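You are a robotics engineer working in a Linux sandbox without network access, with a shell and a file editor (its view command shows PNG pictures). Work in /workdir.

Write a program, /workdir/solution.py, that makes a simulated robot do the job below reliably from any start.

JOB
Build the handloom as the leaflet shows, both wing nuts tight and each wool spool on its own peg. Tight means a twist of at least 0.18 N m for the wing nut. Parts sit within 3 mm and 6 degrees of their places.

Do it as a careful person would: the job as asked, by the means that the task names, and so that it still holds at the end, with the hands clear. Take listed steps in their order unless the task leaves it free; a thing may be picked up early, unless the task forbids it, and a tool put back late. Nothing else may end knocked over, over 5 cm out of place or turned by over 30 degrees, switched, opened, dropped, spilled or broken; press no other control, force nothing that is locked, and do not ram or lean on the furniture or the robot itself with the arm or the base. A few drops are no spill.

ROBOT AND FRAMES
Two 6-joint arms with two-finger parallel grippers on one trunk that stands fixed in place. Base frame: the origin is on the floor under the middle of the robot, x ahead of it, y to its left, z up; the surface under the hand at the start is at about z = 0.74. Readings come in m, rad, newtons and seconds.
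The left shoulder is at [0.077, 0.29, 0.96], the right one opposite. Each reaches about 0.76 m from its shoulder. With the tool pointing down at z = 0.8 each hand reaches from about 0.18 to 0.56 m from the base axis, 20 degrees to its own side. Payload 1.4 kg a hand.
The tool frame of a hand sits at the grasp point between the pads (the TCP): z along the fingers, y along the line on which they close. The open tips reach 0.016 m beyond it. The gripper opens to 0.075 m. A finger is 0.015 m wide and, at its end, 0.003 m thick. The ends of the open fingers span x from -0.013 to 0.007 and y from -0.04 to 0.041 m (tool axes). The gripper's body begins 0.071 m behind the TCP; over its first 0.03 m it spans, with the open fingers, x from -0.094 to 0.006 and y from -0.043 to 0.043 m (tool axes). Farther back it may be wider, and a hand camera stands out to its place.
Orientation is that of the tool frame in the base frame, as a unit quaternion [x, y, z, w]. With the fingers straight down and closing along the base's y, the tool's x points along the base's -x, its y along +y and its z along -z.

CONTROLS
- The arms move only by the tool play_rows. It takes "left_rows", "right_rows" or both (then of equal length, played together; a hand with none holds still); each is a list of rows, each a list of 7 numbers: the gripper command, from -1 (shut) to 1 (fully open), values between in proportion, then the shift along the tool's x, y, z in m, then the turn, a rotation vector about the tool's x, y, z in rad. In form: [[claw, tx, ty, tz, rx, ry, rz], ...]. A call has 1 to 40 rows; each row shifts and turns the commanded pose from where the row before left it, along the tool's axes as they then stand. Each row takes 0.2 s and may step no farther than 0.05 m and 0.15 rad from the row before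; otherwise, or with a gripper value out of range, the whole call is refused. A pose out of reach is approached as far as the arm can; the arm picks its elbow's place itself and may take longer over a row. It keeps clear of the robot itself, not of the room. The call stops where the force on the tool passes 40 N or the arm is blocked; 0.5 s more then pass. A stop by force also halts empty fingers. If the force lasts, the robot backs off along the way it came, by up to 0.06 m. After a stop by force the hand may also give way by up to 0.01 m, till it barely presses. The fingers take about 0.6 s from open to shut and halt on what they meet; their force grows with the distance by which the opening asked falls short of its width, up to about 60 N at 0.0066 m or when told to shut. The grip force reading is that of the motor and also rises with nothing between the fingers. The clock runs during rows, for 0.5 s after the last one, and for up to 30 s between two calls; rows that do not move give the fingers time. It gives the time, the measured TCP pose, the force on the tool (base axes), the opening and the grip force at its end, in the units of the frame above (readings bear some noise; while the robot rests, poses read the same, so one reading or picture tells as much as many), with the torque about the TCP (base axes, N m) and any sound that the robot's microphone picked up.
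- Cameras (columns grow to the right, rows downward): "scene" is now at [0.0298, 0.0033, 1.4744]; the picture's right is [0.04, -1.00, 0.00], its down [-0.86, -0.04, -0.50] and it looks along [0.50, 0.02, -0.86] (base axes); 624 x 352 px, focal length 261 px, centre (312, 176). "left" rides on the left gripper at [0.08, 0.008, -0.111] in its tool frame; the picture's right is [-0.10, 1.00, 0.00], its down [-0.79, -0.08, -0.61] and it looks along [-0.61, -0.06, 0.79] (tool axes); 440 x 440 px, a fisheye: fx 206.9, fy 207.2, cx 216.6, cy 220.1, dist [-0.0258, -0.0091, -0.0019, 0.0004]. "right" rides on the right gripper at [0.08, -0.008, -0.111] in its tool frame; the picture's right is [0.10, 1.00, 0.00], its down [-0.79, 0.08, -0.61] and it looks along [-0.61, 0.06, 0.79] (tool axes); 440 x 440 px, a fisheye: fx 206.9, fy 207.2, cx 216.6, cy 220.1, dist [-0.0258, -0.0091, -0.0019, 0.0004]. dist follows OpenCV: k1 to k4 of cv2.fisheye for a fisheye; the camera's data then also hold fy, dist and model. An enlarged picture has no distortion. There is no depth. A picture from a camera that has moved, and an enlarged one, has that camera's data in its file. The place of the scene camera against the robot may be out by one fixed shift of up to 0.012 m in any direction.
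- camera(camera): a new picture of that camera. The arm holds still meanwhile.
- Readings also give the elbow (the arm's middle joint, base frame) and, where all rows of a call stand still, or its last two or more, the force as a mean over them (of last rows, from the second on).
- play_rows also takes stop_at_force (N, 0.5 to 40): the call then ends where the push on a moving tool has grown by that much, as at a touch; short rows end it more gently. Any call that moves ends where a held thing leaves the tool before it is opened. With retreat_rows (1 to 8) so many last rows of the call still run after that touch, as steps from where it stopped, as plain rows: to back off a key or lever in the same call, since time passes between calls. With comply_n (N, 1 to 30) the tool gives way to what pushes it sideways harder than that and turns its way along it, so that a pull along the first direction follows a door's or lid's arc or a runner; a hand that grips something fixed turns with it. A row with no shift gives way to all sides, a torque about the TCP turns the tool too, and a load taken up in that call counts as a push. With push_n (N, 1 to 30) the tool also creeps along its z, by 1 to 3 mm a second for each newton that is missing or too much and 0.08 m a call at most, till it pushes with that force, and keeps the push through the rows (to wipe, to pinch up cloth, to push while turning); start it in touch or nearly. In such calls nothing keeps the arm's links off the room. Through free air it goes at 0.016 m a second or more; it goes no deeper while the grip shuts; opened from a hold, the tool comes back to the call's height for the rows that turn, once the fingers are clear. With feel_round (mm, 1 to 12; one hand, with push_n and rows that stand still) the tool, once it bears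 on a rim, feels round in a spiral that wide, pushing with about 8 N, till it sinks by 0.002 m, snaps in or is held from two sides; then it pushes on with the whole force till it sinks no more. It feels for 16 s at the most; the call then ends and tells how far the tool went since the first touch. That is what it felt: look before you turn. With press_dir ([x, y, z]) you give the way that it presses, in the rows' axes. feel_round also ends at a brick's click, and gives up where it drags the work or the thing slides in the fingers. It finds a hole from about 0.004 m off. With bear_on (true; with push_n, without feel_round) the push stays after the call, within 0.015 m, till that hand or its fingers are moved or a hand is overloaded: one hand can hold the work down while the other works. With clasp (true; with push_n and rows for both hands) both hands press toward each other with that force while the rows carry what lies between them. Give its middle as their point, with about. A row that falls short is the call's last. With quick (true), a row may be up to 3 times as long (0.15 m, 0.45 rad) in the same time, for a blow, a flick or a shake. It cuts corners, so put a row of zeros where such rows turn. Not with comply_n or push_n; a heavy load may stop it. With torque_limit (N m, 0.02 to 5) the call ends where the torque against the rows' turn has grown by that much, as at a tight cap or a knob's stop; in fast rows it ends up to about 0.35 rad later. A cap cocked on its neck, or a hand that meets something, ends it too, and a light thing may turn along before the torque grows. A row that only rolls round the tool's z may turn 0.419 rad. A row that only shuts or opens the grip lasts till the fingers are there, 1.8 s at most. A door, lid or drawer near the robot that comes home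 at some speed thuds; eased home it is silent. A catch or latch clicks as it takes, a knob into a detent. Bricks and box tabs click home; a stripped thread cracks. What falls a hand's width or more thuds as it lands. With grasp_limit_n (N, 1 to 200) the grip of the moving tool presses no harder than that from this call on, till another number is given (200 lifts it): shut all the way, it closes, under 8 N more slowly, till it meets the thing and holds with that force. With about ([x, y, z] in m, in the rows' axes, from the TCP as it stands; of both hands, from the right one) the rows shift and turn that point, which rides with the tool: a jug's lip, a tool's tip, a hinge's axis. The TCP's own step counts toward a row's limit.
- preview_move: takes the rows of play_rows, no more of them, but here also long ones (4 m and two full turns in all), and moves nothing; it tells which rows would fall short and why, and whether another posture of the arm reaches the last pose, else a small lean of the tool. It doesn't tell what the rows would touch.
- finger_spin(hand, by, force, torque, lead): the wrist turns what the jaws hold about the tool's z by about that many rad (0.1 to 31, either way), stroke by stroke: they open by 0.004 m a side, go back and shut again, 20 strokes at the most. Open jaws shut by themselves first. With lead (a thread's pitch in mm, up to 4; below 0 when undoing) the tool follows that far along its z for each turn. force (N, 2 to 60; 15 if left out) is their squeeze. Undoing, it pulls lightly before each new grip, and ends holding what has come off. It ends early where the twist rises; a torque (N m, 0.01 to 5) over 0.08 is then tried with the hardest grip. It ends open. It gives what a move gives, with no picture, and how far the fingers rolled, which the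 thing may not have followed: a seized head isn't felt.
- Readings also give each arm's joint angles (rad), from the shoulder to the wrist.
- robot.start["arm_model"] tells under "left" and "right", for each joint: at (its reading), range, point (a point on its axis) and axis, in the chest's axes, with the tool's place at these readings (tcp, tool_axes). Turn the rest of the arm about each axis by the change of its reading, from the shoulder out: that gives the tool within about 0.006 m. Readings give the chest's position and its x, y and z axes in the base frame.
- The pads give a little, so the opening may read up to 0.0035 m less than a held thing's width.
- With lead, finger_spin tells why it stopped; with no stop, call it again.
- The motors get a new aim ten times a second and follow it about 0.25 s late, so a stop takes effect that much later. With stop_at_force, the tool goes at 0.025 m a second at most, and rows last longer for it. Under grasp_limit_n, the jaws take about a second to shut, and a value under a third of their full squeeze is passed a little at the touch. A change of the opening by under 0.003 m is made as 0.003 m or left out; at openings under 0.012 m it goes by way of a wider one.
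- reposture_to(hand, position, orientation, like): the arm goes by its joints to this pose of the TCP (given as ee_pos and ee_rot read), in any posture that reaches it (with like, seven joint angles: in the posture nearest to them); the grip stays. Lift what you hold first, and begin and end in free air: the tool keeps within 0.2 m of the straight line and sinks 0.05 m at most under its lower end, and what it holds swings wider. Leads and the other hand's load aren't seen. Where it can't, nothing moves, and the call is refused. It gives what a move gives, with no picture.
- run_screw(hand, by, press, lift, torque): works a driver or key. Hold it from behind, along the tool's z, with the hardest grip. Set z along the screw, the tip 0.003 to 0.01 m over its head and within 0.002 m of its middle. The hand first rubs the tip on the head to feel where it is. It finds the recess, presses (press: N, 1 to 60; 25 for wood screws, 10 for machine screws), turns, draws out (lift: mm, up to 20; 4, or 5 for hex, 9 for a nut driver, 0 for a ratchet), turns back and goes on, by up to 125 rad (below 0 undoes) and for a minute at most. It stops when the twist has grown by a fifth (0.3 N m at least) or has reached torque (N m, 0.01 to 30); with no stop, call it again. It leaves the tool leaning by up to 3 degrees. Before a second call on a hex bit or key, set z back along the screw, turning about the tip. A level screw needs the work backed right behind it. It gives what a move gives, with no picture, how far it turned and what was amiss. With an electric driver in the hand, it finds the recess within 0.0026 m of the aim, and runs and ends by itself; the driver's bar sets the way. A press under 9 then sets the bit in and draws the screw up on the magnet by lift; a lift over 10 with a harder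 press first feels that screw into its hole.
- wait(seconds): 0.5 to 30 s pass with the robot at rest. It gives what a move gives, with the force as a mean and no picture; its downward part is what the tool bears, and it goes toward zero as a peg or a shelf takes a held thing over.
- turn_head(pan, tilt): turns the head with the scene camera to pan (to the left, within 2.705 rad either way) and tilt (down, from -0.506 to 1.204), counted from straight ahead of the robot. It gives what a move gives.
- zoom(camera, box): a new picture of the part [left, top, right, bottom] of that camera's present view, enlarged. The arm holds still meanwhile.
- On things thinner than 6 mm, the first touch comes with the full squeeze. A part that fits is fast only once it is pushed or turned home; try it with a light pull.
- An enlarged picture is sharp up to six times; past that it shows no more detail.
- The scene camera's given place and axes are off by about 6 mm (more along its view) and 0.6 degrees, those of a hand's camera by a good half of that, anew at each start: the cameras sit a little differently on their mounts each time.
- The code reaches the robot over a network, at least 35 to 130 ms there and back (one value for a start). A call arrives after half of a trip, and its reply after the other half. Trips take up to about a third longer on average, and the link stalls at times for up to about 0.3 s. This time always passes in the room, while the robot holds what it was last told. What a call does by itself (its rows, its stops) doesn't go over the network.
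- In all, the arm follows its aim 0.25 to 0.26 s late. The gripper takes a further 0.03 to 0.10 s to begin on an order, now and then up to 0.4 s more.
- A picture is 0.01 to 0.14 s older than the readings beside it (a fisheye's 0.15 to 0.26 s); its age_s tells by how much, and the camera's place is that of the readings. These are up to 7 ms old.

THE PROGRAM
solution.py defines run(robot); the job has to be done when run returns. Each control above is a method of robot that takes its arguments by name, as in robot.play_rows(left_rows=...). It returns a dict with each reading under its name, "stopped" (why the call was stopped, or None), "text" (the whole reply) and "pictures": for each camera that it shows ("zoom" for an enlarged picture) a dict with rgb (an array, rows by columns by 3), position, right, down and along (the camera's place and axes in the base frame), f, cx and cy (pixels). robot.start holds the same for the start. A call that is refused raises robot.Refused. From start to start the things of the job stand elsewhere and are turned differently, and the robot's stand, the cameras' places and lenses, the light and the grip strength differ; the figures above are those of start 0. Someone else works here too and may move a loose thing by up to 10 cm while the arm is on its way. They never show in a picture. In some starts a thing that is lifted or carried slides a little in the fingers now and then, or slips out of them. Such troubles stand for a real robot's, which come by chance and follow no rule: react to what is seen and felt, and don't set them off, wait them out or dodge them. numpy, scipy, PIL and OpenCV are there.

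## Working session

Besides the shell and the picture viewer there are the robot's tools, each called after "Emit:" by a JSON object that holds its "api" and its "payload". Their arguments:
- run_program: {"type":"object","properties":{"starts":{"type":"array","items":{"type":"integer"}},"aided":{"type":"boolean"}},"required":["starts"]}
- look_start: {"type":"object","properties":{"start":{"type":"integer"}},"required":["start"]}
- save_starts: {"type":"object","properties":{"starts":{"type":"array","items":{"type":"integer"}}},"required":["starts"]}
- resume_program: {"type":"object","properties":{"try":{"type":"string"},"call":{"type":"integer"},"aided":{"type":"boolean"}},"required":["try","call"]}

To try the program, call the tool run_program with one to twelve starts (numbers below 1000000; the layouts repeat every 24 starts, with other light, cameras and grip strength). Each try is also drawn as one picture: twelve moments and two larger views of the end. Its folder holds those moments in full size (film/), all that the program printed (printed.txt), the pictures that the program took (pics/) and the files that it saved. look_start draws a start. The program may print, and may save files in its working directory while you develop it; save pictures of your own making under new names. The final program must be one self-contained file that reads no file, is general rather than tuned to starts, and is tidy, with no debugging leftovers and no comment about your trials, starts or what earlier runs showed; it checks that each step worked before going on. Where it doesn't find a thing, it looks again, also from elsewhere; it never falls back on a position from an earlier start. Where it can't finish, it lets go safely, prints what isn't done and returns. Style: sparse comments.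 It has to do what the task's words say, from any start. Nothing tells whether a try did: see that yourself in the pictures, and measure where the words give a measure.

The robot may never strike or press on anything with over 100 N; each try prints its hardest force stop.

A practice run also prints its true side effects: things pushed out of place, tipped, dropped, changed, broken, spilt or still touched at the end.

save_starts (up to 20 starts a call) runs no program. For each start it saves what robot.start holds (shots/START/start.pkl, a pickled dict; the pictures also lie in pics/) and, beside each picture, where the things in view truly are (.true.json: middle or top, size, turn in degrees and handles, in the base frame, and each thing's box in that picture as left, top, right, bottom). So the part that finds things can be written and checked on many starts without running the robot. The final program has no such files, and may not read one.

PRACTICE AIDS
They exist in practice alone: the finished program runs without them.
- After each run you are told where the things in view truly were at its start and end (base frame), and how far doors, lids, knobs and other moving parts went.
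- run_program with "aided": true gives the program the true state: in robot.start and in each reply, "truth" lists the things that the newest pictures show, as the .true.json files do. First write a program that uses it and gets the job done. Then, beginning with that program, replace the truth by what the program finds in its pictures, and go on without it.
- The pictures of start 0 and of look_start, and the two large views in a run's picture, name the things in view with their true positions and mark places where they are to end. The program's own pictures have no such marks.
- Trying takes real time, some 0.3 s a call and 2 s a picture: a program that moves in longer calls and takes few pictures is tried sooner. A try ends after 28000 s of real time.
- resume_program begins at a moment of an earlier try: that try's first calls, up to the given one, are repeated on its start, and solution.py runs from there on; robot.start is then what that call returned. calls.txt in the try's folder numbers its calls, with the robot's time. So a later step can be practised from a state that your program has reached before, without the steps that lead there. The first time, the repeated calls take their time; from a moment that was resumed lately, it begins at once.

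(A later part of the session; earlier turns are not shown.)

Emit:
{"api": "run_program", "payload": {"starts": [1,3,9,14,23,6,11,15,17,19,22,10], "aided": true}}

```text
start 1: the program ran to its end; ended at 2042 s after 1313 calls; force stops 0; side effects: none; picture: runs/035_start1/film.png
truly, at the start (base frame, m): loom post middle [0.554, -0.29, 0.846], turned -90.0 degrees; forked bracket middle [0.589, 0.097, 0.756], turned -88.0 degrees; loom post middle [0.626, -0.29, 0.846], turned -90.0 degrees; forked bracket middle [0.584, 0.197, 0.756], turned 89.0 degrees; thick lower beam middle [0.628, -0.09, 0.765], turned -90.0 degrees; heddle rod middle [0.505, -0.409, 0.761], turned 0.0 degrees; dark top beam middle [0.558, -0.09, 0.762], turned -90.0 degrees; red wool spool middle [0.454, 0.093, 0.771], turned -155.0 degrees; blue wool spool middle [0.359, 0.108, 0.771], turned 104.0 degrees; cream wool spool middle [0.354, 0.222, 0.771], turned -59.0 degrees; orange wool spool middle [0.497, 0.256, 0.771], turned 134.0 degrees; wing nut middle [0.503, -0.32, 0.756], turned -28.0 degrees; wing nut middle [0.482, -0.51, 0.75], turned 68.0 degrees; loom base middle [0.43, -0.09, 0.774], turned -90.0 degrees; blue tray middle [0.505, -0.09, 0.753], turned -90.0 degrees
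truly, at the end (base frame, m): loom post middle [0.47, 0.01, 0.851], turned -91.0 degrees; forked bracket middle [0.453, -0.189, 0.867], turned -91.0 degrees; loom post middle [0.47, -0.19, 0.851], turned -91.0 degrees; forked bracket middle [0.453, 0.01, 0.867], turned -91.0 degrees; thick lower beam middle [0.47, -0.09, 0.799], turned -90.0 degrees; heddle rod middle [0.434, -0.09, 0.87], turned 90.0 degrees; dark top beam middle [0.471, -0.089, 0.93], turned -90.0 degrees; red wool spool middle [0.385, 0.009, 0.797], turned -73.0 degrees; blue wool spool middle [0.385, -0.057, 0.797], turned 179.0 degrees; cream wool spool middle [0.384, -0.123, 0.797], turned -107.0 degrees; orange wool spool middle [0.384, -0.189, 0.797], turned 84.0 degrees; wing nut middle [0.47, 0.009, 0.948], turned -32.0 degrees; wing nut middle [0.47, -0.19, 0.948], turned 116.0 degrees
[] 0 1313

start 3: the program ran to its end; ended at 34 s after 31 calls; force stops 0; side effects: none; picture: runs/035_start3/film.png
truly, at the start (base frame, m): loom post middle [0.568, -0.154, 0.846], turned -90.0 degrees; forked bracket middle [0.55, 0.239, 0.756], turned -2.0 degrees; loom post middle [0.64, -0.154, 0.846], turned -90.0 degrees; forked bracket middle [0.64, 0.307, 0.756], turned -126.0 degrees; thick lower beam middle [0.642, 0.046, 0.765], turned -90.0 degrees; heddle rod middle [0.519, -0.273, 0.761], turned 0.0 degrees; dark top beam middle [0.572, 0.046, 0.762], turned -90.0 degrees; red wool spool middle [0.313, 0.097, 0.765], turned 169.0 degrees; blue wool spool middle [0.314, 0.33, 0.765], turned 27.0 degrees; cream wool spool middle [0.445, 0.329, 0.771], turned -63.0 degrees; orange wool spool middle [0.429, 0.264, 0.771], turned -33.0 degrees; wing nut middle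 [0.324, -0.123, 0.75], turned 71.0 degrees; wing nut middle [0.559, -0.225, 0.756], turned 159.0 degrees; loom base middle [0.444, 0.046, 0.774], turned -90.0 degrees; blue tray middle [0.519, 0.046, 0.753], turned -90.0 degrees
truly, at the end (base frame, m): loom post middle [0.568, -0.154, 0.846], turned -90.0 degrees; forked bracket middle [0.55, 0.239, 0.756], turned -2.0 degrees; loom post middle [0.64, -0.154, 0.846], turned -90.0 degrees; forked bracket middle [0.64, 0.307, 0.756], turned -126.0 degrees; thick lower beam middle [0.642, 0.046, 0.765], turned -90.0 degrees; heddle rod middle [0.519, -0.273, 0.761], turned 0.0 degrees; dark top beam middle [0.572, 0.046, 0.762], turned -90.0 degrees; red wool spool middle [0.313, 0.097, 0.765], turned 169.0 degrees; blue wool spool middle [0.314, 0.33, 0.765], turned 27.0 degrees; cream wool spool middle [0.445, 0.329, 0.771], turned -63.0 degrees; orange wool spool middle [0.429, 0.264, 0.771], turned -33.0 degrees; wing nut middle [0.324, -0.123, 0.75], turned 71.0 degrees; wing nut middle [0.559, -0.225, 0.756], turned 159.0 degrees; loom base middle [0.444, 0.046, 0.774], turned -90.0 degrees; blue tray middle [0.519, 0.046, 0.753], turned -90.0 degrees
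giving up: out of the right arm's reach
['left post', 'right post', 'lower beam', 'right bracket', 'left bracket', 'heddle rod', 'top beam', 'left wing nut', 'right wing nut', 'red spool', 'blue spool', 'cream spool', 'orange spool'] 9 31

start 9: the program ran to its end; ended at 2219 s after 1388 calls; force stops 0; side effects: none; picture: runs/035_start9/film.png
truly, at the start (base frame, m): loom post middle [0.504, -0.24, 0.846], turned -90.0 degrees; forked bracket middle [0.564, 0.297, 0.756], turned -99.0 degrees; loom post middle [0.576, -0.24, 0.846], turned -90.0 degrees; forked bracket middle [0.492, 0.277, 0.756], turned 171.0 degrees; thick lower beam middle [0.578, -0.04, 0.765], turned -90.0 degrees; heddle rod middle [0.455, -0.359, 0.761], turned 0.0 degrees; dark top beam middle [0.508, -0.04, 0.762], turned -90.0 degrees; red wool spool middle [0.314, 0.242, 0.771], turned 145.0 degrees; blue wool spool middle [0.459, 0.154, 0.771], turned -158.0 degrees; cream wool spool middle [0.433, 0.306, 0.771], turned -17.0 degrees; orange wool spool middle [0.703, 0.231, 0.765], turned 99.0 degrees; wing nut middle [0.431, -0.503, 0.75], turned -14.0 degrees; wing nut middle [0.264, -0.243, 0.75], turned -45.0 degrees; brass weight of 500 g middle [0.55, 0.75, 0.779], turned 90.0 degrees
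truly, at the end (base frame, m): loom post middle [0.419, -0.14, 0.851], turned -92.0 degrees; forked bracket middle [0.402, -0.14, 0.867], turned -92.0 degrees; loom post middle [0.421, 0.06, 0.851], turned -92.0 degrees; forked bracket middle [0.403, 0.06, 0.867], turned -92.0 degrees; thick lower beam middle [0.42, -0.04, 0.799], turned -91.0 degrees; heddle rod middle [0.384, -0.037, 0.87], turned 89.0 degrees; dark top beam middle [0.42, -0.04, 0.93], turned -91.0 degrees; red wool spool middle [0.334, 0.06, 0.797], turned -65.0 degrees; blue wool spool middle [0.333, -0.006, 0.797], turned -20.0 degrees; cream wool spool middle [0.333, -0.072, 0.797], turned 101.0 degrees; orange wool spool middle [0.333, -0.139, 0.797], turned 105.0 degrees; wing nut middle [0.421, 0.06, 0.948], turned 165.0 degrees; wing nut middle [0.419, -0.14, 0.948], turned -45.0 degrees
[] 2 1388

start 14: the program ran to its end; ended at 2048 s after 1189 calls; force stops 0; side effects: none; picture: runs/035_start14/film.png
truly, at the start (base frame, m): loom post middle [0.504, -0.14, 0.846], turned -90.0 degrees; forked bracket middle [0.55, 0.28, 0.756], turned -12.0 degrees; loom post middle [0.576, -0.14, 0.846], turned -90.0 degrees; forked bracket middle [0.558, 0.345, 0.756], turned -90.0 degrees; thick lower beam middle [0.578, 0.06, 0.765], turned -90.0 degrees; heddle rod middle [0.455, -0.259, 0.761], turned 0.0 degrees; dark top beam middle [0.508, 0.06, 0.762], turned -90.0 degrees; red wool spool middle [0.437, 0.318, 0.771], turned 145.0 degrees; blue wool spool middle [0.45, 0.386, 0.771], turned -73.0 degrees; cream wool spool middle [0.344, 0.274, 0.771], turned -28.0 degrees; orange wool spool middle [0.6, 0.404, 0.771], turned -68.0 degrees; wing nut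 middle [0.261, -0.012, 0.751], turned 3.0 degrees; wing nut middle [0.417, -0.123, 0.756], turned 4.0 degrees; loom base middle [0.38, 0.06, 0.774], turned -90.0 degrees; blue tray middle [0.455, 0.06, 0.753], turned -90.0 degrees
truly, at the end (base frame, m): loom post middle [0.422, 0.16, 0.851], turned -1.0 degrees; forked bracket middle [0.405, 0.16, 0.867], turned -91.0 degrees; loom post middle [0.422, -0.039, 0.851], turned -91.0 degrees; forked bracket middle [0.405, -0.04, 0.867], turned -91.0 degrees; thick lower beam middle [0.421, 0.06, 0.799], turned -90.0 degrees; heddle rod middle [0.392, 0.079, 0.826], turned 87.0 degrees; dark top beam middle [0.423, 0.061, 0.93], turned -90.0 degrees; red wool spool middle [0.437, 0.318, 0.771], turned 144.0 degrees; blue wool spool middle [0.45, 0.386, 0.771], turned -73.0 degrees; cream wool spool middle [0.344, 0.274, 0.771], turned -29.0 degrees; orange wool spool middle [0.6, 0.404, 0.771], turned -68.0 degrees; wing nut middle [0.423, -0.039, 0.948], turned 154.0 degrees; wing nut middle [0.422, 0.16, 0.948], turned -35.0 degrees
giving up: no way to bring the heddle rod
['heddle rod', 'red spool', 'blue spool', 'cream spool', 'orange spool'] 9 1189

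start 23: the program ran to its end; ended at 2168 s after 1428 calls; force stops 0; side effects: none; picture: runs/035_start23/film.png
truly, at the start (base frame, m): loom post middle [0.504, -0.34, 0.846], turned -90.0 degrees; forked bracket middle [0.586, 0.059, 0.756], turned -27.0 degrees; loom post middle [0.576, -0.34, 0.846], turned -90.0 degrees; forked bracket middle [0.497, 0.119, 0.756], turned 28.0 degrees; thick lower beam middle [0.578, -0.14, 0.765], turned -90.0 degrees; heddle rod middle [0.455, -0.459, 0.761], turned 0.0 degrees; dark top beam middle [0.508, -0.14, 0.762], turned -90.0 degrees; red wool spool middle [0.682, 0.116, 0.765], turned 104.0 degrees; blue wool spool middle [0.341, 0.186, 0.771], turned -173.0 degrees; cream wool spool middle [0.406, 0.205, 0.771], turned 88.0 degrees; orange wool spool middle [0.319, 0.12, 0.771], turned 134.0 degrees; wing nut middle [0.314, -0.337, 0.756], turned 79.0 degrees; wing nut middle [0.513, -0.392, 0.756], turned 43.0 degrees; loom base middle [0.38, -0.14, 0.774], turned -90.0 degrees; blue tray middle [0.455, -0.14, 0.753], turned -90.0 degrees
truly, at the end (base frame, m): loom post middle [0.42, -0.24, 0.851], turned -91.0 degrees; forked bracket middle [0.403, -0.24, 0.867], turned -91.0 degrees; loom post middle [0.422, -0.041, 0.851], turned -92.0 degrees; forked bracket middle [0.404, -0.04, 0.867], turned -92.0 degrees; thick lower beam middle [0.42, -0.14, 0.799], turned -90.0 degrees; heddle rod middle [0.385, -0.14, 0.87], turned 89.0 degrees; dark top beam middle [0.422, -0.14, 0.93], turned -90.0 degrees; red wool spool middle [0.336, -0.041, 0.797], turned 85.0 degrees; blue wool spool middle [0.336, -0.106, 0.797], turned 139.0 degrees; cream wool spool middle [0.335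, -0.172, 0.797], turned 60.0 degrees; orange wool spool middle [0.334, -0.238, 0.797], turned 131.0 degrees; wing nut middle [0.42, -0.24, 0.948], turned 115.0 degrees; wing nut middle [0.422, -0.041, 0.948], turned 57.0 degrees
[] 0 1428

start 6: the program ran to its end; ended at 2144 s after 1364 calls; force stops 0; side effects: none; picture: runs/035_start6/film.png
truly, at the start (base frame, m): loom post middle [0.504, -0.34, 0.846], turned -90.0 degrees; forked bracket middle [0.537, 0.047, 0.756], turned 77.0 degrees; loom post middle [0.576, -0.34, 0.846], turned -90.0 degrees; forked bracket middle [0.504, 0.19, 0.756], turned -173.0 degrees; thick lower beam middle [0.578, -0.14, 0.765], turned -90.0 degrees; heddle rod middle [0.455, -0.459, 0.761], turned 0.0 degrees; dark top beam middle [0.508, -0.14, 0.762], turned -90.0 degrees; red wool spool middle [0.429, 0.193, 0.771], turned 25.0 degrees; blue wool spool middle [0.404, 0.05, 0.771], turned 157.0 degrees; cream wool spool middle [0.371, 0.117, 0.771], turned -176.0 degrees; orange wool spool middle [0.53, 0.113, 0.771], turned 81.0 degrees; wing nut middle [0.341, -0.592, 0.75], turned -123.0 degrees; wing nut middle [0.45, -0.413, 0.756], turned 127.0 degrees; loom base middle [0.38, -0.14, 0.774], turned -90.0 degrees; blue tray middle [0.455, -0.14, 0.753], turned -90.0 degrees; brass weight of 500 g middle [0.55, 0.65, 0.779], turned 90.0 degrees
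truly, at the end (base frame, m): loom post middle [0.419, -0.24, 0.851], turned -92.0 degrees; forked bracket middle [0.402, -0.24, 0.867], turned -92.0 degrees; loom post middle [0.421, -0.04, 0.851], turned -92.0 degrees; forked bracket middle [0.404, -0.04, 0.867], turned -92.0 degrees; thick lower beam middle [0.42, -0.14, 0.799], turned -90.0 degrees; heddle rod middle [0.384, -0.137, 0.87], turned 90.0 degrees; dark top beam middle [0.42, -0.14, 0.93], turned -90.0 degrees; red wool spool middle [0.335, -0.04, 0.797], turned 173.0 degrees; blue wool spool middle [0.335, -0.106, 0.797], turned 157.0 degrees; cream wool spool middle [0.334, -0.172, 0.797], turned 169.0 degrees; orange wool spool middle [0.334, -0.238, 0.797], turned 141.0 degrees; wing nut middle [0.421, -0.04, 0.948], turned -33.0 degrees; wing nut middle [0.419, -0.24, 0.948], turned 113.0 degrees
[] 0 1364

start 11: the program ran to its end; ended at 2852 s after 1647 calls; force stops 0; side effects: none; picture: runs/035_start11/film.png
truly, at the start (base frame, m): loom post middle [0.554, -0.29, 0.846], turned -90.0 degrees; forked bracket middle [0.58, 0.107, 0.756], turned -30.0 degrees; loom post middle [0.626, -0.29, 0.846], turned -90.0 degrees; forked bracket middle [0.566, 0.246, 0.756], turned -78.0 degrees; thick lower beam middle [0.628, -0.09, 0.765], turned -90.0 degrees; heddle rod middle [0.505, -0.409, 0.761], turned 0.0 degrees; dark top beam middle [0.558, -0.09, 0.762], turned -90.0 degrees; red wool spool middle [0.505, 0.131, 0.771], turned 28.0 degrees; blue wool spool middle [0.42, 0.083, 0.771], turned -118.0 degrees; cream wool spool middle [0.427, 0.18, 0.771], turned -146.0 degrees; orange wool spool middle [0.704, 0.215, 0.765], turned 32.0 degrees;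 wing nut middle [0.478, -0.368, 0.756], turned 3.0 degrees; wing nut middle [0.401, -0.517, 0.75], turned -41.0 degrees; loom base middle [0.43, -0.09, 0.774], turned -90.0 degrees; blue tray middle [0.505, -0.09, 0.753], turned -90.0 degrees
truly, at the end (base frame, m): loom post middle [0.453, -0.187, 0.851], turned -96.0 degrees; forked bracket middle [0.453, 0.013, 0.867], turned -96.0 degrees; loom post middle [0.47, 0.012, 0.851], turned -96.0 degrees; forked bracket middle [0.436, -0.186, 0.867], turned -96.0 degrees; thick lower beam middle [0.462, -0.087, 0.799], turned -95.0 degrees; heddle rod middle [0.427, -0.081, 0.87], turned 85.0 degrees; dark top beam middle [0.463, -0.087, 0.93], turned -95.0 degrees; red wool spool middle [0.384, 0.018, 0.797], turned 165.0 degrees; blue wool spool middle [0.38, -0.047, 0.797], turned -61.0 degrees; cream wool spool middle [0.357, 0.13, 0.764], turned -22.0 degrees; orange wool spool middle [0.704, 0.215, 0.765], turned 32.0 degrees; wing nut middle [0.453, -0.187, 0.948], turned 141.0 degrees; wing nut middle [0.47, 0.012, 0.948], turned -50.0 degrees; loom base middle [0.422, -0.084, 0.774], turned -95.0 degrees; blue tray middle [0.505, -0.09, 0.753], turned -90.0 degrees
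giving up: the cream spool is not to be found
['cream spool', 'orange spool'] 10 1647

start 15: the program ran to its end; ended at 2241 s after 1442 calls; force stops 0; side effects: none; picture: runs/035_start15/film.png
truly, at the start (base frame, m): loom post middle [0.504, -0.29, 0.846], turned -90.0 degrees; forked bracket middle [0.562, 0.102, 0.756], turned 174.0 degrees; loom post middle [0.576, -0.29, 0.846], turned -90.0 degrees; forked bracket middle [0.59, 0.186, 0.756], turned -90.0 degrees; thick lower beam middle [0.578, -0.09, 0.765], turned -90.0 degrees; heddle rod middle [0.455, -0.409, 0.761], turned 0.0 degrees; dark top beam middle [0.508, -0.09, 0.762], turned -90.0 degrees; red wool spool middle [0.475, 0.145, 0.771], turned -23.0 degrees; blue wool spool middle [0.26, 0.231, 0.765], turned -129.0 degrees; cream wool spool middle [0.352, 0.175, 0.771], turned -176.0 degrees; orange wool spool middle [0.507, 0.087, 0.771], turned -171.0 degrees; wing nut middle [0.36, -0.311, 0.756], turned 131.0 degrees; wing nut middle [0.26, -0.292, 0.75], turned 32.0 degrees; loom base middle [0.38, -0.09, 0.774], turned -90.0 degrees; blue tray middle [0.455, -0.09, 0.753], turned -90.0 degrees; brass weight of 500 g middle [0.55, 0.7, 0.779], turned 90.0 degrees
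truly, at the end (base frame, m): loom post middle [0.417, -0.188, 0.851], turned -91.0 degrees; forked bracket middle [0.403, 0.011, 0.867], turned -92.0 degrees; loom post middle [0.42, 0.01, 0.851], turned -92.0 degrees; forked bracket middle [0.4, -0.188, 0.867], turned -91.0 degrees; thick lower beam middle [0.419, -0.089, 0.799], turned -91.0 degrees; heddle rod middle [0.383, -0.089, 0.87], turned 89.0 degrees; dark top beam middle [0.419, -0.089, 0.93], turned -90.0 degrees; red wool spool middle [0.335, 0.011, 0.797], turned -4.0 degrees; blue wool spool middle [0.333, -0.054, 0.797], turned 51.0 degrees; cream wool spool middle [0.332, -0.121, 0.797], turned 0.0 degrees; orange wool spool middle [0.331, -0.187, 0.797], turned -102.0 degrees; wing nut middle [0.42, 0.01, 0.948], turned 161.0 degrees; wing nut middle [0.417, -0.188, 0.948], turned -41.0 degrees
[] 1 1442

start 17: the program ran to its end; ended at 2132 s after 1296 calls; force stops 0; side effects: none; picture: runs/035_start17/film.png
truly, at the start (base frame, m): loom post middle [0.504, -0.19, 0.846], turned -90.0 degrees; forked bracket middle [0.561, 0.194, 0.756], turned 136.0 degrees; loom post middle [0.576, -0.19, 0.846], turned -90.0 degrees; forked bracket middle [0.539, 0.27, 0.756], turned -90.0 degrees; thick lower beam middle [0.578, 0.01, 0.765], turned -90.0 degrees; heddle rod middle [0.455, -0.309, 0.761], turned 0.0 degrees; dark top beam middle [0.508, 0.01, 0.762], turned -90.0 degrees; red wool spool middle [0.481, 0.339, 0.771], turned 60.0 degrees; blue wool spool middle [0.364, 0.2, 0.771], turned 171.0 degrees; cream wool spool middle [0.377, 0.348, 0.771], turned 103.0 degrees; orange wool spool middle [0.494, 0.168, 0.771], turned -179.0 degrees; wing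 nut middle [0.319, -0.224, 0.756], turned 64.0 degrees; loom base middle [0.38, 0.01, 0.774], turned -90.0 degrees; blue tray middle [0.455, 0.01, 0.753], turned -90.0 degrees
truly, at the end (base frame, m): loom post middle [0.42, -0.09, 0.851], turned -92.0 degrees; forked bracket middle [0.403, 0.109, 0.867], turned -91.0 degrees; loom post middle [0.421, 0.109, 0.851], turned -1.0 degrees; forked bracket middle [0.403, -0.089, 0.867], turned -92.0 degrees; thick lower beam middle [0.42, 0.01, 0.799], turned -90.0 degrees; heddle rod middle [0.384, -0.007, 0.87], turned 90.0 degrees; dark top beam middle [0.42, 0.01, 0.93], turned -90.0 degrees; red wool spool middle [0.335, 0.109, 0.797], turned 97.0 degrees; blue wool spool middle [0.334, 0.043, 0.797], turned 3.0 degrees; cream wool spool middle [0.334, -0.024, 0.797], turned -108.0 degrees; orange wool spool middle [0.333, -0.089, 0.797], turned -37.0 degrees; wing nut middle [0.421, 0.109, 0.948], turned 131.0 degrees; wing nut middle [0.42, -0.09, 0.948], turned 144.0 degrees
[] 1 1296

start 19: the program ran to its end; ended at 2232 s after 1391 calls; force stops 0; side effects: none; picture: runs/035_start19/film.png
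truly, at the start (base frame, m): loom post middle [0.554, -0.24, 0.846], turned -90.0 degrees; forked bracket middle [0.635, 0.178, 0.756], turned -42.0 degrees; loom post middle [0.626, -0.24, 0.846], turned -90.0 degrees; forked bracket middle [0.535, 0.153, 0.756], turned 76.0 degrees; thick lower beam middle [0.624, -0.019, 0.765], turned -91.0 degrees; heddle rod middle [0.505, -0.359, 0.761], turned 0.0 degrees; dark top beam middle [0.558, -0.04, 0.762], turned -90.0 degrees; red wool spool middle [0.531, 0.223, 0.771], turned 174.0 degrees; blue wool spool middle [0.471, 0.213, 0.771], turned 3.0 degrees; cream wool spool middle [0.453, 0.278, 0.771], turned 11.0 degrees; orange wool spool middle [0.376, 0.206, 0.771], turned -113.0 degrees; wing nut middle [0.581, -0.298, 0.756], turned 176.0 degrees; wing nut middle [0.303, -0.273, 0.75], turned 89.0 degrees
truly, at the end (base frame, m): loom post middle [0.47, -0.141, 0.851], turned -92.0 degrees; forked bracket middle [0.453, -0.14, 0.867], turned -92.0 degrees; loom post middle [0.47, 0.059, 0.851], turned -91.0 degrees; forked bracket middle [0.453, 0.06, 0.867], turned -91.0 degrees; thick lower beam middle [0.47, -0.04, 0.799], turned -90.0 degrees; heddle rod middle [0.434, -0.036, 0.87], turned 90.0 degrees; dark top beam middle [0.471, -0.039, 0.93], turned -90.0 degrees; red wool spool middle [0.384, 0.058, 0.797], turned -57.0 degrees; blue wool spool middle [0.385, -0.007, 0.797], turned 27.0 degrees; cream wool spool middle [0.384, -0.074, 0.797], turned 150.0 degrees; orange wool spool middle [0.384, -0.139, 0.797], turned -130.0 degrees; wing nut middle [0.47, 0.059, 0.948], turned 134.0 degrees; wing nut middle [0.47, -0.141, 0.948], turned -153.0 degrees
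[] 0 1391

start 22: the program ran to its end; ended at 2114 s after 1401 calls; force stops 0; side effects: none; picture: runs/035_start22/film.png
truly, at the start (base frame, m): loom post middle [0.454, -0.24, 0.846], turned -90.0 degrees; forked bracket middle [0.473, 0.176, 0.756], turned -180.0 degrees; loom post middle [0.526, -0.24, 0.846], turned -90.0 degrees; forked bracket middle [0.48, 0.264, 0.756], turned 75.0 degrees; thick lower beam middle [0.528, -0.04, 0.765], turned -90.0 degrees; heddle rod middle [0.405, -0.359, 0.761], turned 0.0 degrees; dark top beam middle [0.458, -0.04, 0.762], turned -90.0 degrees; red wool spool middle [0.211, 0.245, 0.765], turned -120.0 degrees; blue wool spool middle [0.208, -0.023, 0.765], turned 146.0 degrees; cream wool spool middle [0.278, 0.299, 0.771], turned -38.0 degrees; orange wool spool middle [0.409, 0.156, 0.771], turned 74.0 degrees; wing nut middle [0.413, -0.306, 0.756], turned 164.0 degrees; wing nut middle [0.287, -0.225, 0.756], turned 162.0 degrees; loom base middle [0.33, -0.04, 0.774], turned -90.0 degrees; blue tray middle [0.405, -0.04, 0.753], turned -90.0 degrees; loom leaflet middle [0.716, -0.014, 0.873], turned -94.0 degrees
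truly, at the end (base frame, m): loom post middle [0.368, -0.139, 0.851], turned -92.0 degrees; forked bracket middle [0.351, -0.138, 0.867], turned -92.0 degrees; loom post middle [0.37, 0.06, 0.851], turned -92.0 degrees; forked bracket middle [0.353, 0.06, 0.867], turned -92.0 degrees; thick lower beam middle [0.37, -0.039, 0.799], turned -91.0 degrees; heddle rod middle [0.334, -0.035, 0.87], turned 89.0 degrees; dark top beam middle [0.369, -0.039, 0.93], turned -91.0 degrees; red wool spool middle [0.285, 0.061, 0.797], turned 164.0 degrees; blue wool spool middle [0.283, -0.005, 0.797], turned 80.0 degrees; cream wool spool middle [0.282, -0.071, 0.797], turned -168.0 degrees; orange wool spool middle [0.282, -0.137, 0.797], turned 90.0 degrees; wing nut middle [0.37, 0.06, 0.948], turned 149.0 degrees; wing nut middle [0.368, -0.139, 0.948], turned 147.0 degrees
[] 1 1401

start 10: the program ran to its end; ended at 2300 s after 1535 calls; force stops 0; side effects: none; picture: runs/035_start10/film.png
truly, at the start (base frame, m): loom post middle [0.454, -0.19, 0.846], turned -90.0 degrees; forked bracket middle [0.396, 0.303, 0.756], turned 2.0 degrees; loom post middle [0.526, -0.19, 0.846], turned -90.0 degrees; forked bracket middle [0.468, 0.318, 0.756], turned 175.0 degrees; thick lower beam middle [0.528, 0.01, 0.765], turned -90.0 degrees; heddle rod middle [0.405, -0.309, 0.761], turned 0.0 degrees; dark top beam middle [0.458, 0.01, 0.762], turned -90.0 degrees; red wool spool middle [0.397, 0.402, 0.765], turned -58.0 degrees; blue wool spool middle [0.269, 0.272, 0.771], turned 65.0 degrees; cream wool spool middle [0.295, 0.349, 0.771], turned 176.0 degrees; orange wool spool middle [0.536, 0.264, 0.771], turned 147.0 degrees; wing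 nut middle [0.295, -0.214, 0.756], turned -175.0 degrees; wing nut middle [0.207, -0.234, 0.75], turned -68.0 degrees; loom base middle [0.33, 0.01, 0.774], turned -90.0 degrees; blue tray middle [0.405, 0.01, 0.753], turned -90.0 degrees; loom leaflet middle [0.708, 0.027, 0.873], turned -90.0 degrees
truly, at the end (base frame, m): loom post middle [0.37, -0.089, 0.851], turned -91.0 degrees; forked bracket middle [0.353, -0.089, 0.867], turned -91.0 degrees; loom post middle [0.37, 0.11, 0.851], turned -91.0 degrees; forked bracket middle [0.353, 0.11, 0.867], turned -91.0 degrees; thick lower beam middle [0.371, 0.01, 0.799], turned -90.0 degrees; heddle rod middle [0.335, 0.01, 0.87], turned 90.0 degrees; dark top beam middle [0.37, 0.01, 0.93], turned -90.0 degrees; red wool spool middle [0.285, 0.109, 0.797], turned 95.0 degrees; blue wool spool middle [0.284, 0.043, 0.797], turned -25.0 degrees; cream wool spool middle [0.284, -0.023, 0.797], turned 160.0 degrees; orange wool spool middle [0.284, -0.089, 0.797], turned 81.0 degrees; wing nut middle [0.37, 0.109, 0.948], turned -81.0 degrees; wing nut middle [0.37, -0.089, 0.948], turned -15.0 degrees
[] 3 1535
```

```bash
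cd /workdir && wc -c src/* && for s in 1 3 9 14 23 6 11 15 17 19 22 10; do echo "== $s"; grep SETBACK runs/035_start$s/log.txt | cut -c1-160; done
```

```text
 6667 src/a_geom.py
 4886 src/b_kit.py
12692 src/c_vision.py
13669 src/d_arm.py
 7718 src/e_plan.py
 5770 src/f_parts.py
 9237 src/g_survey.py
11326 src/h_cell.py
13846 src/i_job.py
 9540 src/j_job.py
95351 total
== 1
== 3
31 SETBACK left post out of the right arm's reach
31 SETBACK left post out of the right arm's reach
31 SETBACK left post out of the right arm's reach
31 SETBACK left post out of the right arm's reach
31 SETBACK left post out of the right arm's reach
31 SETBACK left post out of the right arm's reach
31 SETBACK left post out of the right arm's reach
31 SETBACK left post out of the right arm's reach
31 SETBACK left post out of the right arm's reach
== 9
257 SETBACK right bracket something has been moved
339 SETBACK left bracket the left arm fell short: stopped in row 5 (left hand): the held thing left the tool; the commanded pose is now the measured one
== 14
1115 SETBACK heddle rod the rod is not where it was
1137 SETBACK heddle rod the rod is not where it was
1147 SETBACK heddle rod no way to bring the heddle rod
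1154 SETBACK heddle rod no way to bring the heddle rod
1161 SETBACK heddle rod no way to bring the heddle rod
1168 SETBACK heddle rod no way to bring the heddle rod
1175 SETBACK heddle rod no way to bring the heddle rod
1182 SETBACK heddle rod no way to bring the heddle rod
1189 SETBACK heddle rod no way to bring the heddle rod
== 23
== 6
== 11
1158 SETBACK heddle rod the heddle rod is not in its seat
1350 SETBACK cream spool the right arm fell short: stopped in row 6 (right hand): the held thing left the tool; the commanded pose is now the measured one
1360 SETBACK cream spool no place to set the cream spool down
1415 SETBACK cream spool the cream spool is not to be found
1435 SETBACK cream spool the cream spool is not where it was
1492 SETBACK cream spool the cream spool is not to be found
1512 SETBACK cream spool the cream spool is not where it was
1569 SETBACK cream spool the cream spool is not to be found
1589 SETBACK cream spool the cream spool is not where it was
1647 SETBACK cream spool the cream spool is not to be found
== 15
1269 SETBACK red spool the red spool is not where it was
== 17
1122 SETBACK red spool something has been moved
== 19
== 22
299 SETBACK lower beam the lower beam does not go on
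== 10
1248 SETBACK right wing nut the nut does not come tight
1322 SETBACK heddle rod the heddle rod is not in its seat
1411 SETBACK blue spool the blue spool is not where it was
```

```bash
cd /workdir && cat src/h_cell.py src/i_job.py
```

```text
# ---------------------------------------------------------------- the workplace, as the robot sees it

ON_TABLE = spread(2, 0.1, 0.1, 3)


class Cell(Scene):
    def __init__(self, robot):
        super().__init__()
        self.robot, self.head, self.overview, self.stale = robot, None, None, True
        self.rng = np.random.default_rng(0)
        self.arms = [Arm(robot, side) for side in ("left", "right")]
        self.room = [Node("stand", np.eye(4), STAND), Node("table", np.eye(4), TABLETOP), self.floor, self.leaflet]

    def other(self, arm):
        return self.arms[arm is self.arms[0]]

    def obstacles(self, *but):
        return [n for n in self.room + self.marks + self.parts if n not in but]

    def hands(self):
        return [arm.held for arm in self.arms if arm.held] + self.arms[0].body + self.arms[1].body

    def blockers(self):
        return self.marks + self.parts + self.arms[0].body + self.arms[1].body

    def enlarged(self, frame):
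        return View(self.robot.zoom(camera="scene", box=frame)["pictures"]["zoom"], self.head)

    def survey(self):
        """With both arms out of the way, go over the table with the head's camera."""
        for arm in self.arms:
            self.park(arm)
        picture = self.robot.camera(camera="scene")["pictures"]["scene"]
        self.head = self.head or Node("head", camera_pose(picture))
        self.overview = View(picture, self.head)
        tiles = [self.enlarged([left, top, left + 208, top + 117]) for left in (0, 208, 416) for top in (70, 187)]
        view = overhead([self.overview] + tiles, np.array([0.15, -0.74]), np.array([0.9, 0.66]))
        self.update(view, self.hands())
        self.stale = False
        return view

    def watch(self, part):
        """A view of the loom and a part from the head, in which the base is followed if it has been shoved."""
        P = apply(self.base.T, box(-75, 75, -135, 135, 0, 200) * MM)
        uv = self.overview.project(np.vstack([P, part.corners()]) if part else P)
        view = self.enlarged(np.clip([uv.min(0) - 6, uv.max(0) + 6], 0, self.overview.size).astype(int).ravel().tolist())
        self.locate(view, self.base, patch(self.base.p, 0.04, 0.04, 0.004), 42, 3, self.hands() + [self.tray])
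        return view

    def calibrate(self, arm):
        """Find how the camera sits on the hand, from its view of the fingers."""
        basis = np.diag(spread(2.5, 2.5, 0.4, 0.4))
        for gap in (0.06, 0.016):
            arm.jaws(gap, rows=4)
            views = arm.pictures(np.vstack([apply(n.T, n.shape.corners[:16]) for n in arm.tips]))
            if gap > 0.05:
                steps = grid(span(7, 0.7), span(7, 0.7), span(9, 3), [0], [0], [0]) @ freedom(arm.eye.T, arm.eye, 1).T
                arm.eye.T = moved(arm.eye.T, steps[sweep(views[0], arm.tips, arm.eye, steps, arm.body[:4], 1).argmax()])
            cov = fit(views, arm.tips, {arm.eye: basis}, arm.body[:4], (4, 3, 2, 1.5))[arm.eye]
            basis = np.linalg.cholesky(4 * cov)

    def aim_hand(self, arm, view, things, doubt):
        """Turn the hand's pose about its camera till the things are near where the view shows them."""
        blur = (norm(doubt[3:]) + norm(doubt[:3]) / 0.25) / DEG
        for wide in (min(2 * blur, 9) * (blur > 1), 9):
            steps = grid([0], [0], [0], span(wide, 0.4), span(wide, 0.4), span(0.7 * wide, 1.5)) @ freedom(arm.eye.T, arm.eye, 1).T
            best = steps[sweep(view, things, arm.tool, steps, self.blockers(), 2, arm.eye.p).argmax()]
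            arm.tool.T = turned(best[3:], 1, arm.eye.p) @ arm.tool.T
            fit([view], things, {arm.tool: doubt}, self.blockers(), (5, 3), {n: MM for n in things})
            if agreement(things) > 0.5:
                break
            arm.update(arm.q)

    def look(self, arm, foci=(), target=None, leeway=ON_TABLE, wary=False):
        """Fix the hand's pose against the things in view, along with that of the loose parts, a target and a held part.

        The head's camera helps with a long part off the table, and when wary of a shoved base.
        """
        views, part = arm.pictures(*foci), arm.held or target
        long = part and part.parent and part.shape.radius > 0.11
        if long or wary:
            views.append(self.watch(part if long else None))
        things = [n for n in self.marks + self.parts if n is not arm.held]
        loom = [n for n in things if self.base in n.chain()]
        before, anchor = {n: n.local for n in self.marks + self.parts + [self.head]}, arm.anchor
        arm.forget()
        free = {part: ON_TABLE for part in self.loose()}
        free.update({arm.tool: arm.doubt(arm.q), self.head: spread(1.5, 1.5, 0.15, 0.15),
                     self.base: spread(2.5, 0.05, 0.05, 1.5) if wary else spread(0.5, 0.05, 0.05, 0.3)})
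        if target:
            free[target] = leeway
        self.aim_hand(arm, views[0], things, free[arm.tool])
        trust = {n: 0.5 * MM for n in things if n not in free}
        for thorough in (False, True):
            if arm.held:
                free[arm.held] = self.regrip(arm, views, thorough)
            if target:
                self.pick_out(target, views, thorough)
            cov = fit(views, self.marks + self.parts, free, self.blockers(), (4, 3, 2, 1.5), trust)
            if not (part and part.points > 25 and part.match < 0.7):
                break
        again = not wary and self.base.points > 40 and agreement(loom) < 0.6
        fair = agreement(things) > 0.4 and not again
        self.note("   loom %.2f" % agreement(loom), "again" * bool(again))
        for node in before:
            if not fair or (node in free and node.match < (0.45 if node in (part, self.base) else 0.7)):
                node.local = before[node]
        if fair:
            arm.learn(arm.q, arm.tool.T, cov[arm.tool])
        arm.update(arm.q)
        amiss = part and part.points > 25 and part.match < (0.45 if part.parent else 0.62)
        if amiss or not fair:
            arm.anchor = anchor
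        if again:
            return self.look(arm, foci, target, leeway, True)
        if not fair:
            raise Setback("the %s camera does not show what it should" % arm.side)
        if self.base.points > 60 and self.base.match < 0.3:
            raise Setback("the base is not where it was")
        for other in self.loose():
            if other.points > 40 and other.match < 0.3 and norm(other.p - arm.tool.p) < 0.25 and other.alarms < 2:
                self.stale, other.alarms = True, other.alarms + 1
        if arm.held:
            arm.held.doubted = amiss
        elif amiss:
            raise Missing("the %s is not where it was" % target.name)
        return views

    def pick_out(self, part, views, thorough):
        """Find a nut's heading on its stud; if need be, a part that hangs above its seat, or a loose one that lies a little off."""
        blockers = self.blockers()
        if part.slot and part.kind.name == "nut":
            hunt(views, part, part.T @ yaws(30)[:15], np.eye(4), grid([0], [0], span(1 + 8 * thorough, 1), [0], [0], [0]), blockers)
        elif part.slot and thorough:
            poses = raised(part.T, np.arange(0, part.slot.top, 0.01))
            hunt(views, part, poses, np.eye(4), grid([0], [0], span(5, 1), [0], [0], [0]), blockers)
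        elif thorough:
            poses = turned(EZ, span(12, 4) * DEG, part.p) @ part.T
            hunt(views, part, poses, np.eye(4), grid(span(24, 1.2), span(24, 1.2), [0], [0], [0], [0]), blockers, 0.002)

    def regrip(self, arm, views, thorough):
        """Find whether the held part has slid or swung between the pads; gives its remaining freedom."""
        part, pads = arm.held, arm.tool.T @ pose(PAD)
        part.local = arm.anchor
        reach = np.linalg.norm(part.corners() - pads[:3, 3], axis=1).max()
        slide, swing = (12, 40) if thorough else (3, 10 * (reach > 0.2))
        poses = turned(pads[:3, 1], span(swing, 10) * DEG, pads[:3, 3]) @ part.T
        tries = grid(span(slide, 1), [0], span(slide, 1), [0], span(6, min(0.05 / reach, 1.4)), [0])
        hunt(views, part, poses, pads, tries, self.blockers(), 0.4 / np.clip(part.points, 5, 100))
        arm.anchor = part.local
        return freedom(pads, part, [0.8, 0.5, 0.8, 0.7, 1.5, 0.7])

    def withdraw(self, arm, gap=None):
        path = way_out(arm, arm.q, self.obstacles(arm.held), gap)
        if len(path) > 1:
            arm.follow(path[1:])

    def travel(self, arm, T, gap=None):
        """Take the tool to T by a free way, slowly where things are near, and with a new gap if one is given."""
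        self.park(self.other(arm))
        self.withdraw(arm, gap)
        if gap:
            arm.jaws(gap)
        obstacles = self.obstacles(arm.held) + self.other(arm).body
        way_in = way_out(arm, arm.postures(T[None])[0], obstacles)[::-1]
        way = route(arm, way_in[0], obstacles)
        Q = np.array([arm.q] + [q for a, b in zip(way, way[1:]) for q in arm.steps(a, b, 0.03)])
        near = clearance(arm, Q, obstacles) < 0.024
        path = [q for k in range(1, len(Q)) for q in np.linspace(Q[k - 1], Q[k], 4 if near[k - 1:k + 1].any() else 2)[1:]]
        arm.lag, arm.parked = (arm.lag + np.outer([-1, 1], FRICTION)) / 2, False
        arm.follow(path + way_in[1:])

    def park(self, arm):
        if not arm.parked:
            self.travel(arm, arm.home)
            arm.go_home()

    def tour(self, arm):
        """Learn the arm's errors from a few places high over the tray."""
        self.calibrate(arm)
        for x, y, z, yaw, lean in ((0.30, 0.3, 1.03, -10, 5), (0.40, 0.12, 1.06, -50, 25), (0.36, 0.30, 1.01, -70, 20)):
            T = pose((x, self.base.p[1] + y * arm.out, z)) @ grip((0, 0, 0), yaw * arm.out, lean)
            if arm.solve(T)[1] > 0:
                self.travel(arm, T)
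                self.look(arm, wary=True)
        arm.toured = True

    def lookouts(self, arm, target, distance, *see_through):
        """Free tool poses from which the hand's camera has a clear view of a point, the steepest views first."""
        R = np.array([grip((0, 0, 0), yaw, lean) for lean in range(-10, 66, 15) for yaw in span(150, 15)])
        sight = R[:, :3, :3] @ [-0.3, 0, 0.95]
        T = pose(target - distance * sight - R[:, :3, :3] @ arm.eye.local[:3, 3], R[:, :3, :3])
        Q, room = arm.solve(T)
        keep = np.flatnonzero(room > 0.15)
        if len(keep):
            keep = keep[clearance(arm, Q[keep], self.obstacles()) > 0.02]
        for node in self.obstacles(*see_through):
            here = apply(inv(node.T), target)
            if node.shape.distance(here[None]) > 0:
                keep = keep[~node.shape.hides(here, apply(inv(node.T), target - distance * sight[keep]))]
        return T[keep]

    def scout(self, wanted):
        """Go over the table with the hands' cameras till wanted() finds something."""
        for x, y in itertools.product((0.22, 0.05, -0.12), (-0.3, 0.3, -0.1, 0.1)):
            spot, arm = apply(self.tray.T, [x, y, 0.04]), self.arms[y < 0]
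            for T in self.lookouts(arm, spot, 0.3)[:1]:
                self.travel(arm, T)
                view = overhead(self.look(arm), spot[:2] - 0.16, spot[:2] + 0.16)
                self.find_missing(view, arm.body[:4])
            if wanted():
                return


# ---------------------------------------------------------------- taking and setting parts

NUDGES = np.array([(0, 0, 0), (0, 0, 0), (1, 0, 0), (-1, 0, 0), (0, 1, 0), (0, -1, 0)]) * MM
LIFT, DETOUR = 0.04, 6.0


class Handler(Cell):
    def costs(self, arm, part, grasps, places, height):
        return rate(arm, grasps, places, height, self.obstacles(part))

    def fitting(self, arm, part, grasps, slot):
        """Costs and ways out, by seat and grasp, of fitting a part; a pinch on a thin edge is too weak for that."""
        cost, way = self.costs(arm, part, grasps.squared(), self.base.T @ slot.seats, slot.top)
        return np.where(grasps.width < THIN, np.inf, cost), way

    def rests(self, part):
        """Poses on the tray or beside it, well clear of everything, where a part can be set down for a new grasp."""
        spots = patch([0, 0, 0], 0.12, 0.48, 0.04)
        spots[:, 2] = (FLOOR - TABLE) * (abs(spots[:, 1]) < 0.37)
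        spots, others = apply(self.tray.T, spots), [n for n in self.marks + self.parts if n is not part]
        room = np.min([n.shape.distance(apply(inv(n.T), spots + 0.007 * EZ)) for n in others], 0)
        sides = [], []
        for spot in spots[np.argsort(np.hypot(*(spots - self.base.p)[:, :2].T) - 4 * np.minimum(room, 0.08))]:
            found = sides[int(spot[1] > self.base.p[1])]
            if len(found) < 100:
                places = pose(spot) @ part.kind.resting(np.eye(3), np.arange(0, 360, 30))
                found += list(places[clearances([(part.shape, places, 0)], others, 0.02).min((1, 2)) > 0.008])
        return np.reshape(sides[0] + sides[1], (-1, 4, 4))

    def onward(self, part, slot):
        """The resting poses from which some arm can take a part to its slot, and the cost of that."""
        places, grasps = self.rests(part), part.kind.grasps
        total = np.full(len(places), np.inf)
        for arm in self.arms if len(places) else ():
            put = self.fitting(arm, part, grasps, slot)[0].min(0) + grasps.cost
            best = np.argsort(put)[:8]
            total = np.minimum(total, (self.costs(arm, part, grasps.only(best), places, LIFT)[0] + put[best]).min(1))
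        return places, np.minimum(total, 4 * DETOUR)

    def plan(self, slot, parts):
        """The best way to take one of some parts, in a grasp that can fit it or else set it down; None if there is none."""
        plans, takes, onward = [(np.inf, None)], [], {}

        def best():
            return min(plans, key=lambda plan: plan[0])

        def add(put, arm, part, grasps, take, way):
            turn, i = np.unravel_index((take + put).argmin(), take.shape)
            plans.append((take[turn, i] + put[i], (arm, part, slot.kind.same[turn], grasps.only(i), way[turn, i])))

        for grasps, part, arm in itertools.product(slot.kind.families, parts, self.arms):
            if grasps is slot.kind.grasps or best()[0] > grasps.cost.min() + 2:
                take, way = self.costs(arm, part, grasps, part.T @ slot.kind.same, LIFT)
                take = take + grasps.cost + self.rng.uniform(0, min(slot.setbacks, 3), take.shape)
                rows = np.flatnonzero(np.isfinite(take.min(0)))
                if len(rows):
                    takes.append((arm, part, grasps.only(rows), take[:, rows], way[:, rows]))
                    add(self.fitting(arm, part, grasps.only(rows), slot)[0].min(0), *takes[-1])
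        for arm, part, grasps, take, way in takes:
            if best()[0] > take.min() + DETOUR:
                places, then = onward[part] = onward.get(part) or self.onward(part, slot)
                if len(places):
                    rows = np.argsort(take.min(0))[:8]
                    put = self.costs(arm, part, grasps.only(rows).squared(), places, LIFT)[0] + then[:, None]
                    add(put.min(0) + DETOUR - 2, arm, part, grasps.only(rows), take[:, rows], way[:, rows])
        self.cost = best()[0]
        return best()[1]

    def slot_for(self, part):
        return next(slot for slot in self.slots if slot.suits(part) and not slot.part)

    def clear_way(self, slot, parts):
        """A plan to take up the thing that keeps the hands from some parts."""
        near = sorted(self.loose(), key=lambda other: min(norm(other.p - part.p) for part in parts))
        for other in [other for other in near if other not in parts][:4]:
            self.parts.remove(other)
            freed = self.plan(slot, parts)
            self.parts.append(other)
            if freed:
                return self.plan(self.slot_for(other), [other])

    def fetch(self, slot):
        """Take up a part for a slot; one that is on its way into it is not drawn out again."""
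        parts = list(filter(slot.suits, self.parts))
        offsets = [self.offset(part, self.nearest_seat(part, slot), slot.keys) for part in parts]
        begun = [part for part, (side, above) in zip(parts, offsets) if side < 0.012 and -0.012 < above < slot.gates[-1, 0] - 2.5 * MM]
        plan = self.plan(slot, begun or parts) or self.clear_way(slot, begun or parts)
        if not plan:
            raise Setback("no way to bring the %s" % slot.name)
        arm, part, turn, grasp, way = plan
        part.T = part.T @ turn
        self.note("plan", slot.name, arm.side, "%.1f" % self.cost, part.name, part.p, apply(grasp.T, PAD), grasp.T[:3, 2],
                  "skew %.0f" % (norm(between(grasp.T, grasp.square)[3:]) / DEG), way)
        self.take(arm, part, grasp, way)
        if part in begun:
            arm.bound = slot
        else:
            arm.glide(raised(arm.tool.T, LIFT), 0.004)
            self.look(arm, [part.corners()])

    def steer(self, arm, where, back, keys, close, look):
        """Approach and look till the key points, which ride with the tool, are where they would be with it at where()."""
        for allowance in np.array([0, 0, 0, 1, 2, 3, 3]) * MM:
            arm.approach(where(), back)
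            look()
            miss = apply(where(), keys()) - apply(arm.tool.T, keys())
            self.note("  steer", miss[np.linalg.norm(miss, axis=1).argmax()])
            if np.linalg.norm(miss * [1, 1, 0.35], axis=1).max() < close + allowance:
                return
        raise Setback("the %s hand does not come to its place" % arm.side)

    def take(self, arm, part, grasp, way):
        def at(distance):
            return backed(part.T @ grasp.T, way, distance)

        def look():
            self.look(arm, [apply(at(0), box(-20, 20, -30, 30, 0, 20) * MM)], part)
            if self.stale:
                raise Setback("something has been moved")

        self.travel(arm, at(BACK_OFF), grasp.gap)
        look()
        back = (at(0.014) - at(0))[:3, 3]
        self.steer(arm, lambda: at(0.022), back, lambda: [PAD], 2.5 * MM, look)
        self.steer(arm, lambda: at(0), back, lambda: [PAD], 1.3 * MM, look)
        arm.jaws(0, rows=3, grasp_limit_n=25 if part.kind.name == "spool" or grasp.width < THIN else 200)
        self.note("gap", arm.gap, grasp.width)
        if not max(0.75 * grasp.width - 2 * MM, EMPTY) < arm.gap < 1.1 * grasp.width + 4 * MM:
            raise Setback("the %s is not in the fingers" % part.name)
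        part.ride(arm.tool)
        slid = pose(-PAD) @ part.local @ grasp.T @ pose(PAD)
        part.local = pose(slid[:3, 3] * [1, 0, 1] + PAD, rot(rotvec(slid[:3, :3]) * EY)) @ pose(-PAD) @ inv(grasp.square)
        arm.held, arm.anchor, part.points = part, part.local, 100

    def lower(self, arm, seat, slot=None):
        """Bring the held part straight down to a pose in the base's frame, lining it up afresh at each of a slot's gates."""
        part, keys = arm.held, slot.keys if slot else np.zeros((1, 3))

        def at(height, nudge=NUDGES[0]):
            return pose(nudge + height * EZ) @ self.base.T @ seat @ inv(part.local)

        def look():
            spots = apply(part.T, keys)
            spots = spots if np.ptp(spots, axis=0).max() > 0.1 else spots.mean(0)[None]
            self.look(arm, [p + box(-15, 15, -15, 15, -15, 20) * MM for p in spots])
            if slot and part.doubted:
                raise Setback("the %s has shifted in the fingers" % part.name)
            return self.offset(part, seat, keys)

        if not arm.bound:
            self.travel(arm, at(slot.top if slot else 0.03))
        side, above = look()
        for height, close in slot.gates if slot and not arm.bound else ():
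            for nudge in NUDGES:
                self.steer(arm, lambda: at(height + 0.004, nudge), 0.014 * EZ, lambda: apply(part.local, keys), close, look)
                arm.glide(at(max(height - 0.007, -0.003), nudge), 0.002)
                side, above = look()
                self.note("gate", height, side, above)
                if above < max(height - 2.5 * MM, 1.5 * MM):
                    break
            else:
                raise Setback("the %s does not go on" % part.name)
        arm.bound, stalls = slot, 0
        while stalls < 3 and (above > 1.2 * MM or (slot and side > 0.7 * slot.slack)):
            if stalls and above > 6 * MM:
                arm.glide(at(above + 3 * MM), 0.003)
            arm.glide(at(above - 0.03 if above > 0.04 else -0.003 - 0.005 * stalls if above > 1.2 * MM else MM), 0.003)
            before, (side, above) = above, look()
            self.note("down", side, above)
            stalls += above > before - 0.012 or above < 0.01
            if before - 0.7 * MM < above < 4 * MM and above > 1.2 * MM:
                break

    def let_go(self, arm):
        """Open the fingers; a part that was going into a slot counts as fitted till it is checked."""
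        part, slot, arm.held, arm.bound = arm.held, arm.bound, None, None
        part.ride(None)
        part.doubted = bool(slot)
        if slot:
            self.seat(part, slot)
        arm.unclamp(arm.gap + SPARE + 2 * MM)

    def in_hand(self, arm):
        return Grasps(arm.held.shape, inv(arm.held.local)[None], np.array([arm.gap]), np.zeros(1))

    def set_down(self, arm):
        """Leave the held part on the tray, where it can be taken in a better grasp."""
        part = arm.held
        places, onward = self.onward(part, self.slot_for(part))
        if len(places):
            cost, way = self.costs(arm, part, self.in_hand(arm), places, LIFT)
            cost = cost[:, 0] + onward
        if not len(places) or not np.isfinite(cost.min()):
            raise Setback("no place to set the %s down" % part.name)
        place = places[cost.argmin()]
        self.note("set down", place[:3, 3], "%.1f" % cost.min())
        self.lower(arm, inv(self.base.T) @ place)
        self.let_go(arm)
        part.T, part.refusals = pose(np.r_[part.p[:2], place[2, 3]], yaw=yaw_of(part.T)), 0
        arm.glide(backed(arm.tool.T, way[cost.argmin(), 0], BACK_OFF), 0.006)
        self.look(arm, [part.corners()], part)

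    def deliver(self, arm, slot):
        """Fit the held part, or set it down if this grasp does not serve."""
        part = arm.held
        cost, way = (x[:, 0] for x in self.fitting(arm, part, self.in_hand(arm), slot))
        turns = np.cumprod([np.roll(cost, k) < 3 for k in range(1, 9)], 0).sum(0) * (slot.kind.name == "nut")
        best = (cost - 0.3 * turns).argmin()
        self.note("deliver", "%.1f" % cost[best], turns[best])
        if not arm.bound and (cost[best] > 2 * DETOUR or part.refusals > 2):
            return self.set_down(arm)
        part.refusals += 1
        if arm.bound:
            turns[best] = 0
        self.lower(arm, pose(slot.lead) @ (self.nearest_seat(part, slot) if arm.bound else slot.seats[best]), slot)
        if turns[best]:
            self.swing(arm, part, arm.tool.T, np.arange(1, 3 * turns[best] + 1) * 5 * DEG, 3 * MM)
        self.let_go(arm)
        arm.glide(backed(arm.tool.T, way[best], BACK_OFF), 0.006)
        self.inspect(arm, part)

    def swing(self, arm, nut, start, angles, press):
        """Turn the tool clockwise about a nut's axis, through angles from a pose."""
        arm.follow(arm.postures(raised(turned(EZ, -angles, nut.p) @ start, -press)))

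    def inspect(self, arm, part, wary=False):
        """Check that a fitted part is in its seat; one that is not counts as loose again, or as lost."""
        seat, slot, part.doubted = part.local, part.slot, False
        try:
            self.look(arm, [part.corners()], part, spread(1, 1, 1.5, 3), wary)
        except Missing:
            self.lose(part)
            raise
        off, z = between(seat, part.local), part.local[2, 3]
        if part.kind.name == "nut":
            off[2] = z - np.clip(z, NUT_SEAT, slot.seats[0, 2, 3])
        self.note("inspect", off[:3], (off[3:] / DEG).round(1).tolist(), "%.2f %d" % (part.match, part.points))
        if norm(off[:3]) > slot.slack or norm(off[3:5]) > 5.5 * DEG:
            part.ride(None)
            part.slot = slot.part = None
            raise Setback("the %s is not in its seat" % slot.name)
        part.local = pose(np.r_[seat[:2, 3], z], yaw=yaw_of(part.local)) if part.kind.name == "nut" else seat

    def verify(self, slot):
        """Have a hand's camera tell whether a slot holds its part."""
        part = slot.part
        if part is None:
            part = Part(slot.kind, self.base.T @ slot.seats[0])
            part.name, part.colour = (slot.name, WOOL[slot.name.split()[0]]) if slot.kind.name == "spool" else (part.name, None)
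        middle = apply(part.T, part.shape.middle)
        for arm in self.arms[::1 if middle[1] > 0 else -1]:
            for T in self.lookouts(arm, middle, 0.22, part)[:1]:
                self.travel(arm, T)
                if slot.part is None:
                    self.parts.append(part)
                    self.seat(part, slot)
                return self.inspect(arm, part)
        raise Setback("no camera can be brought to the %s" % slot.name)
```

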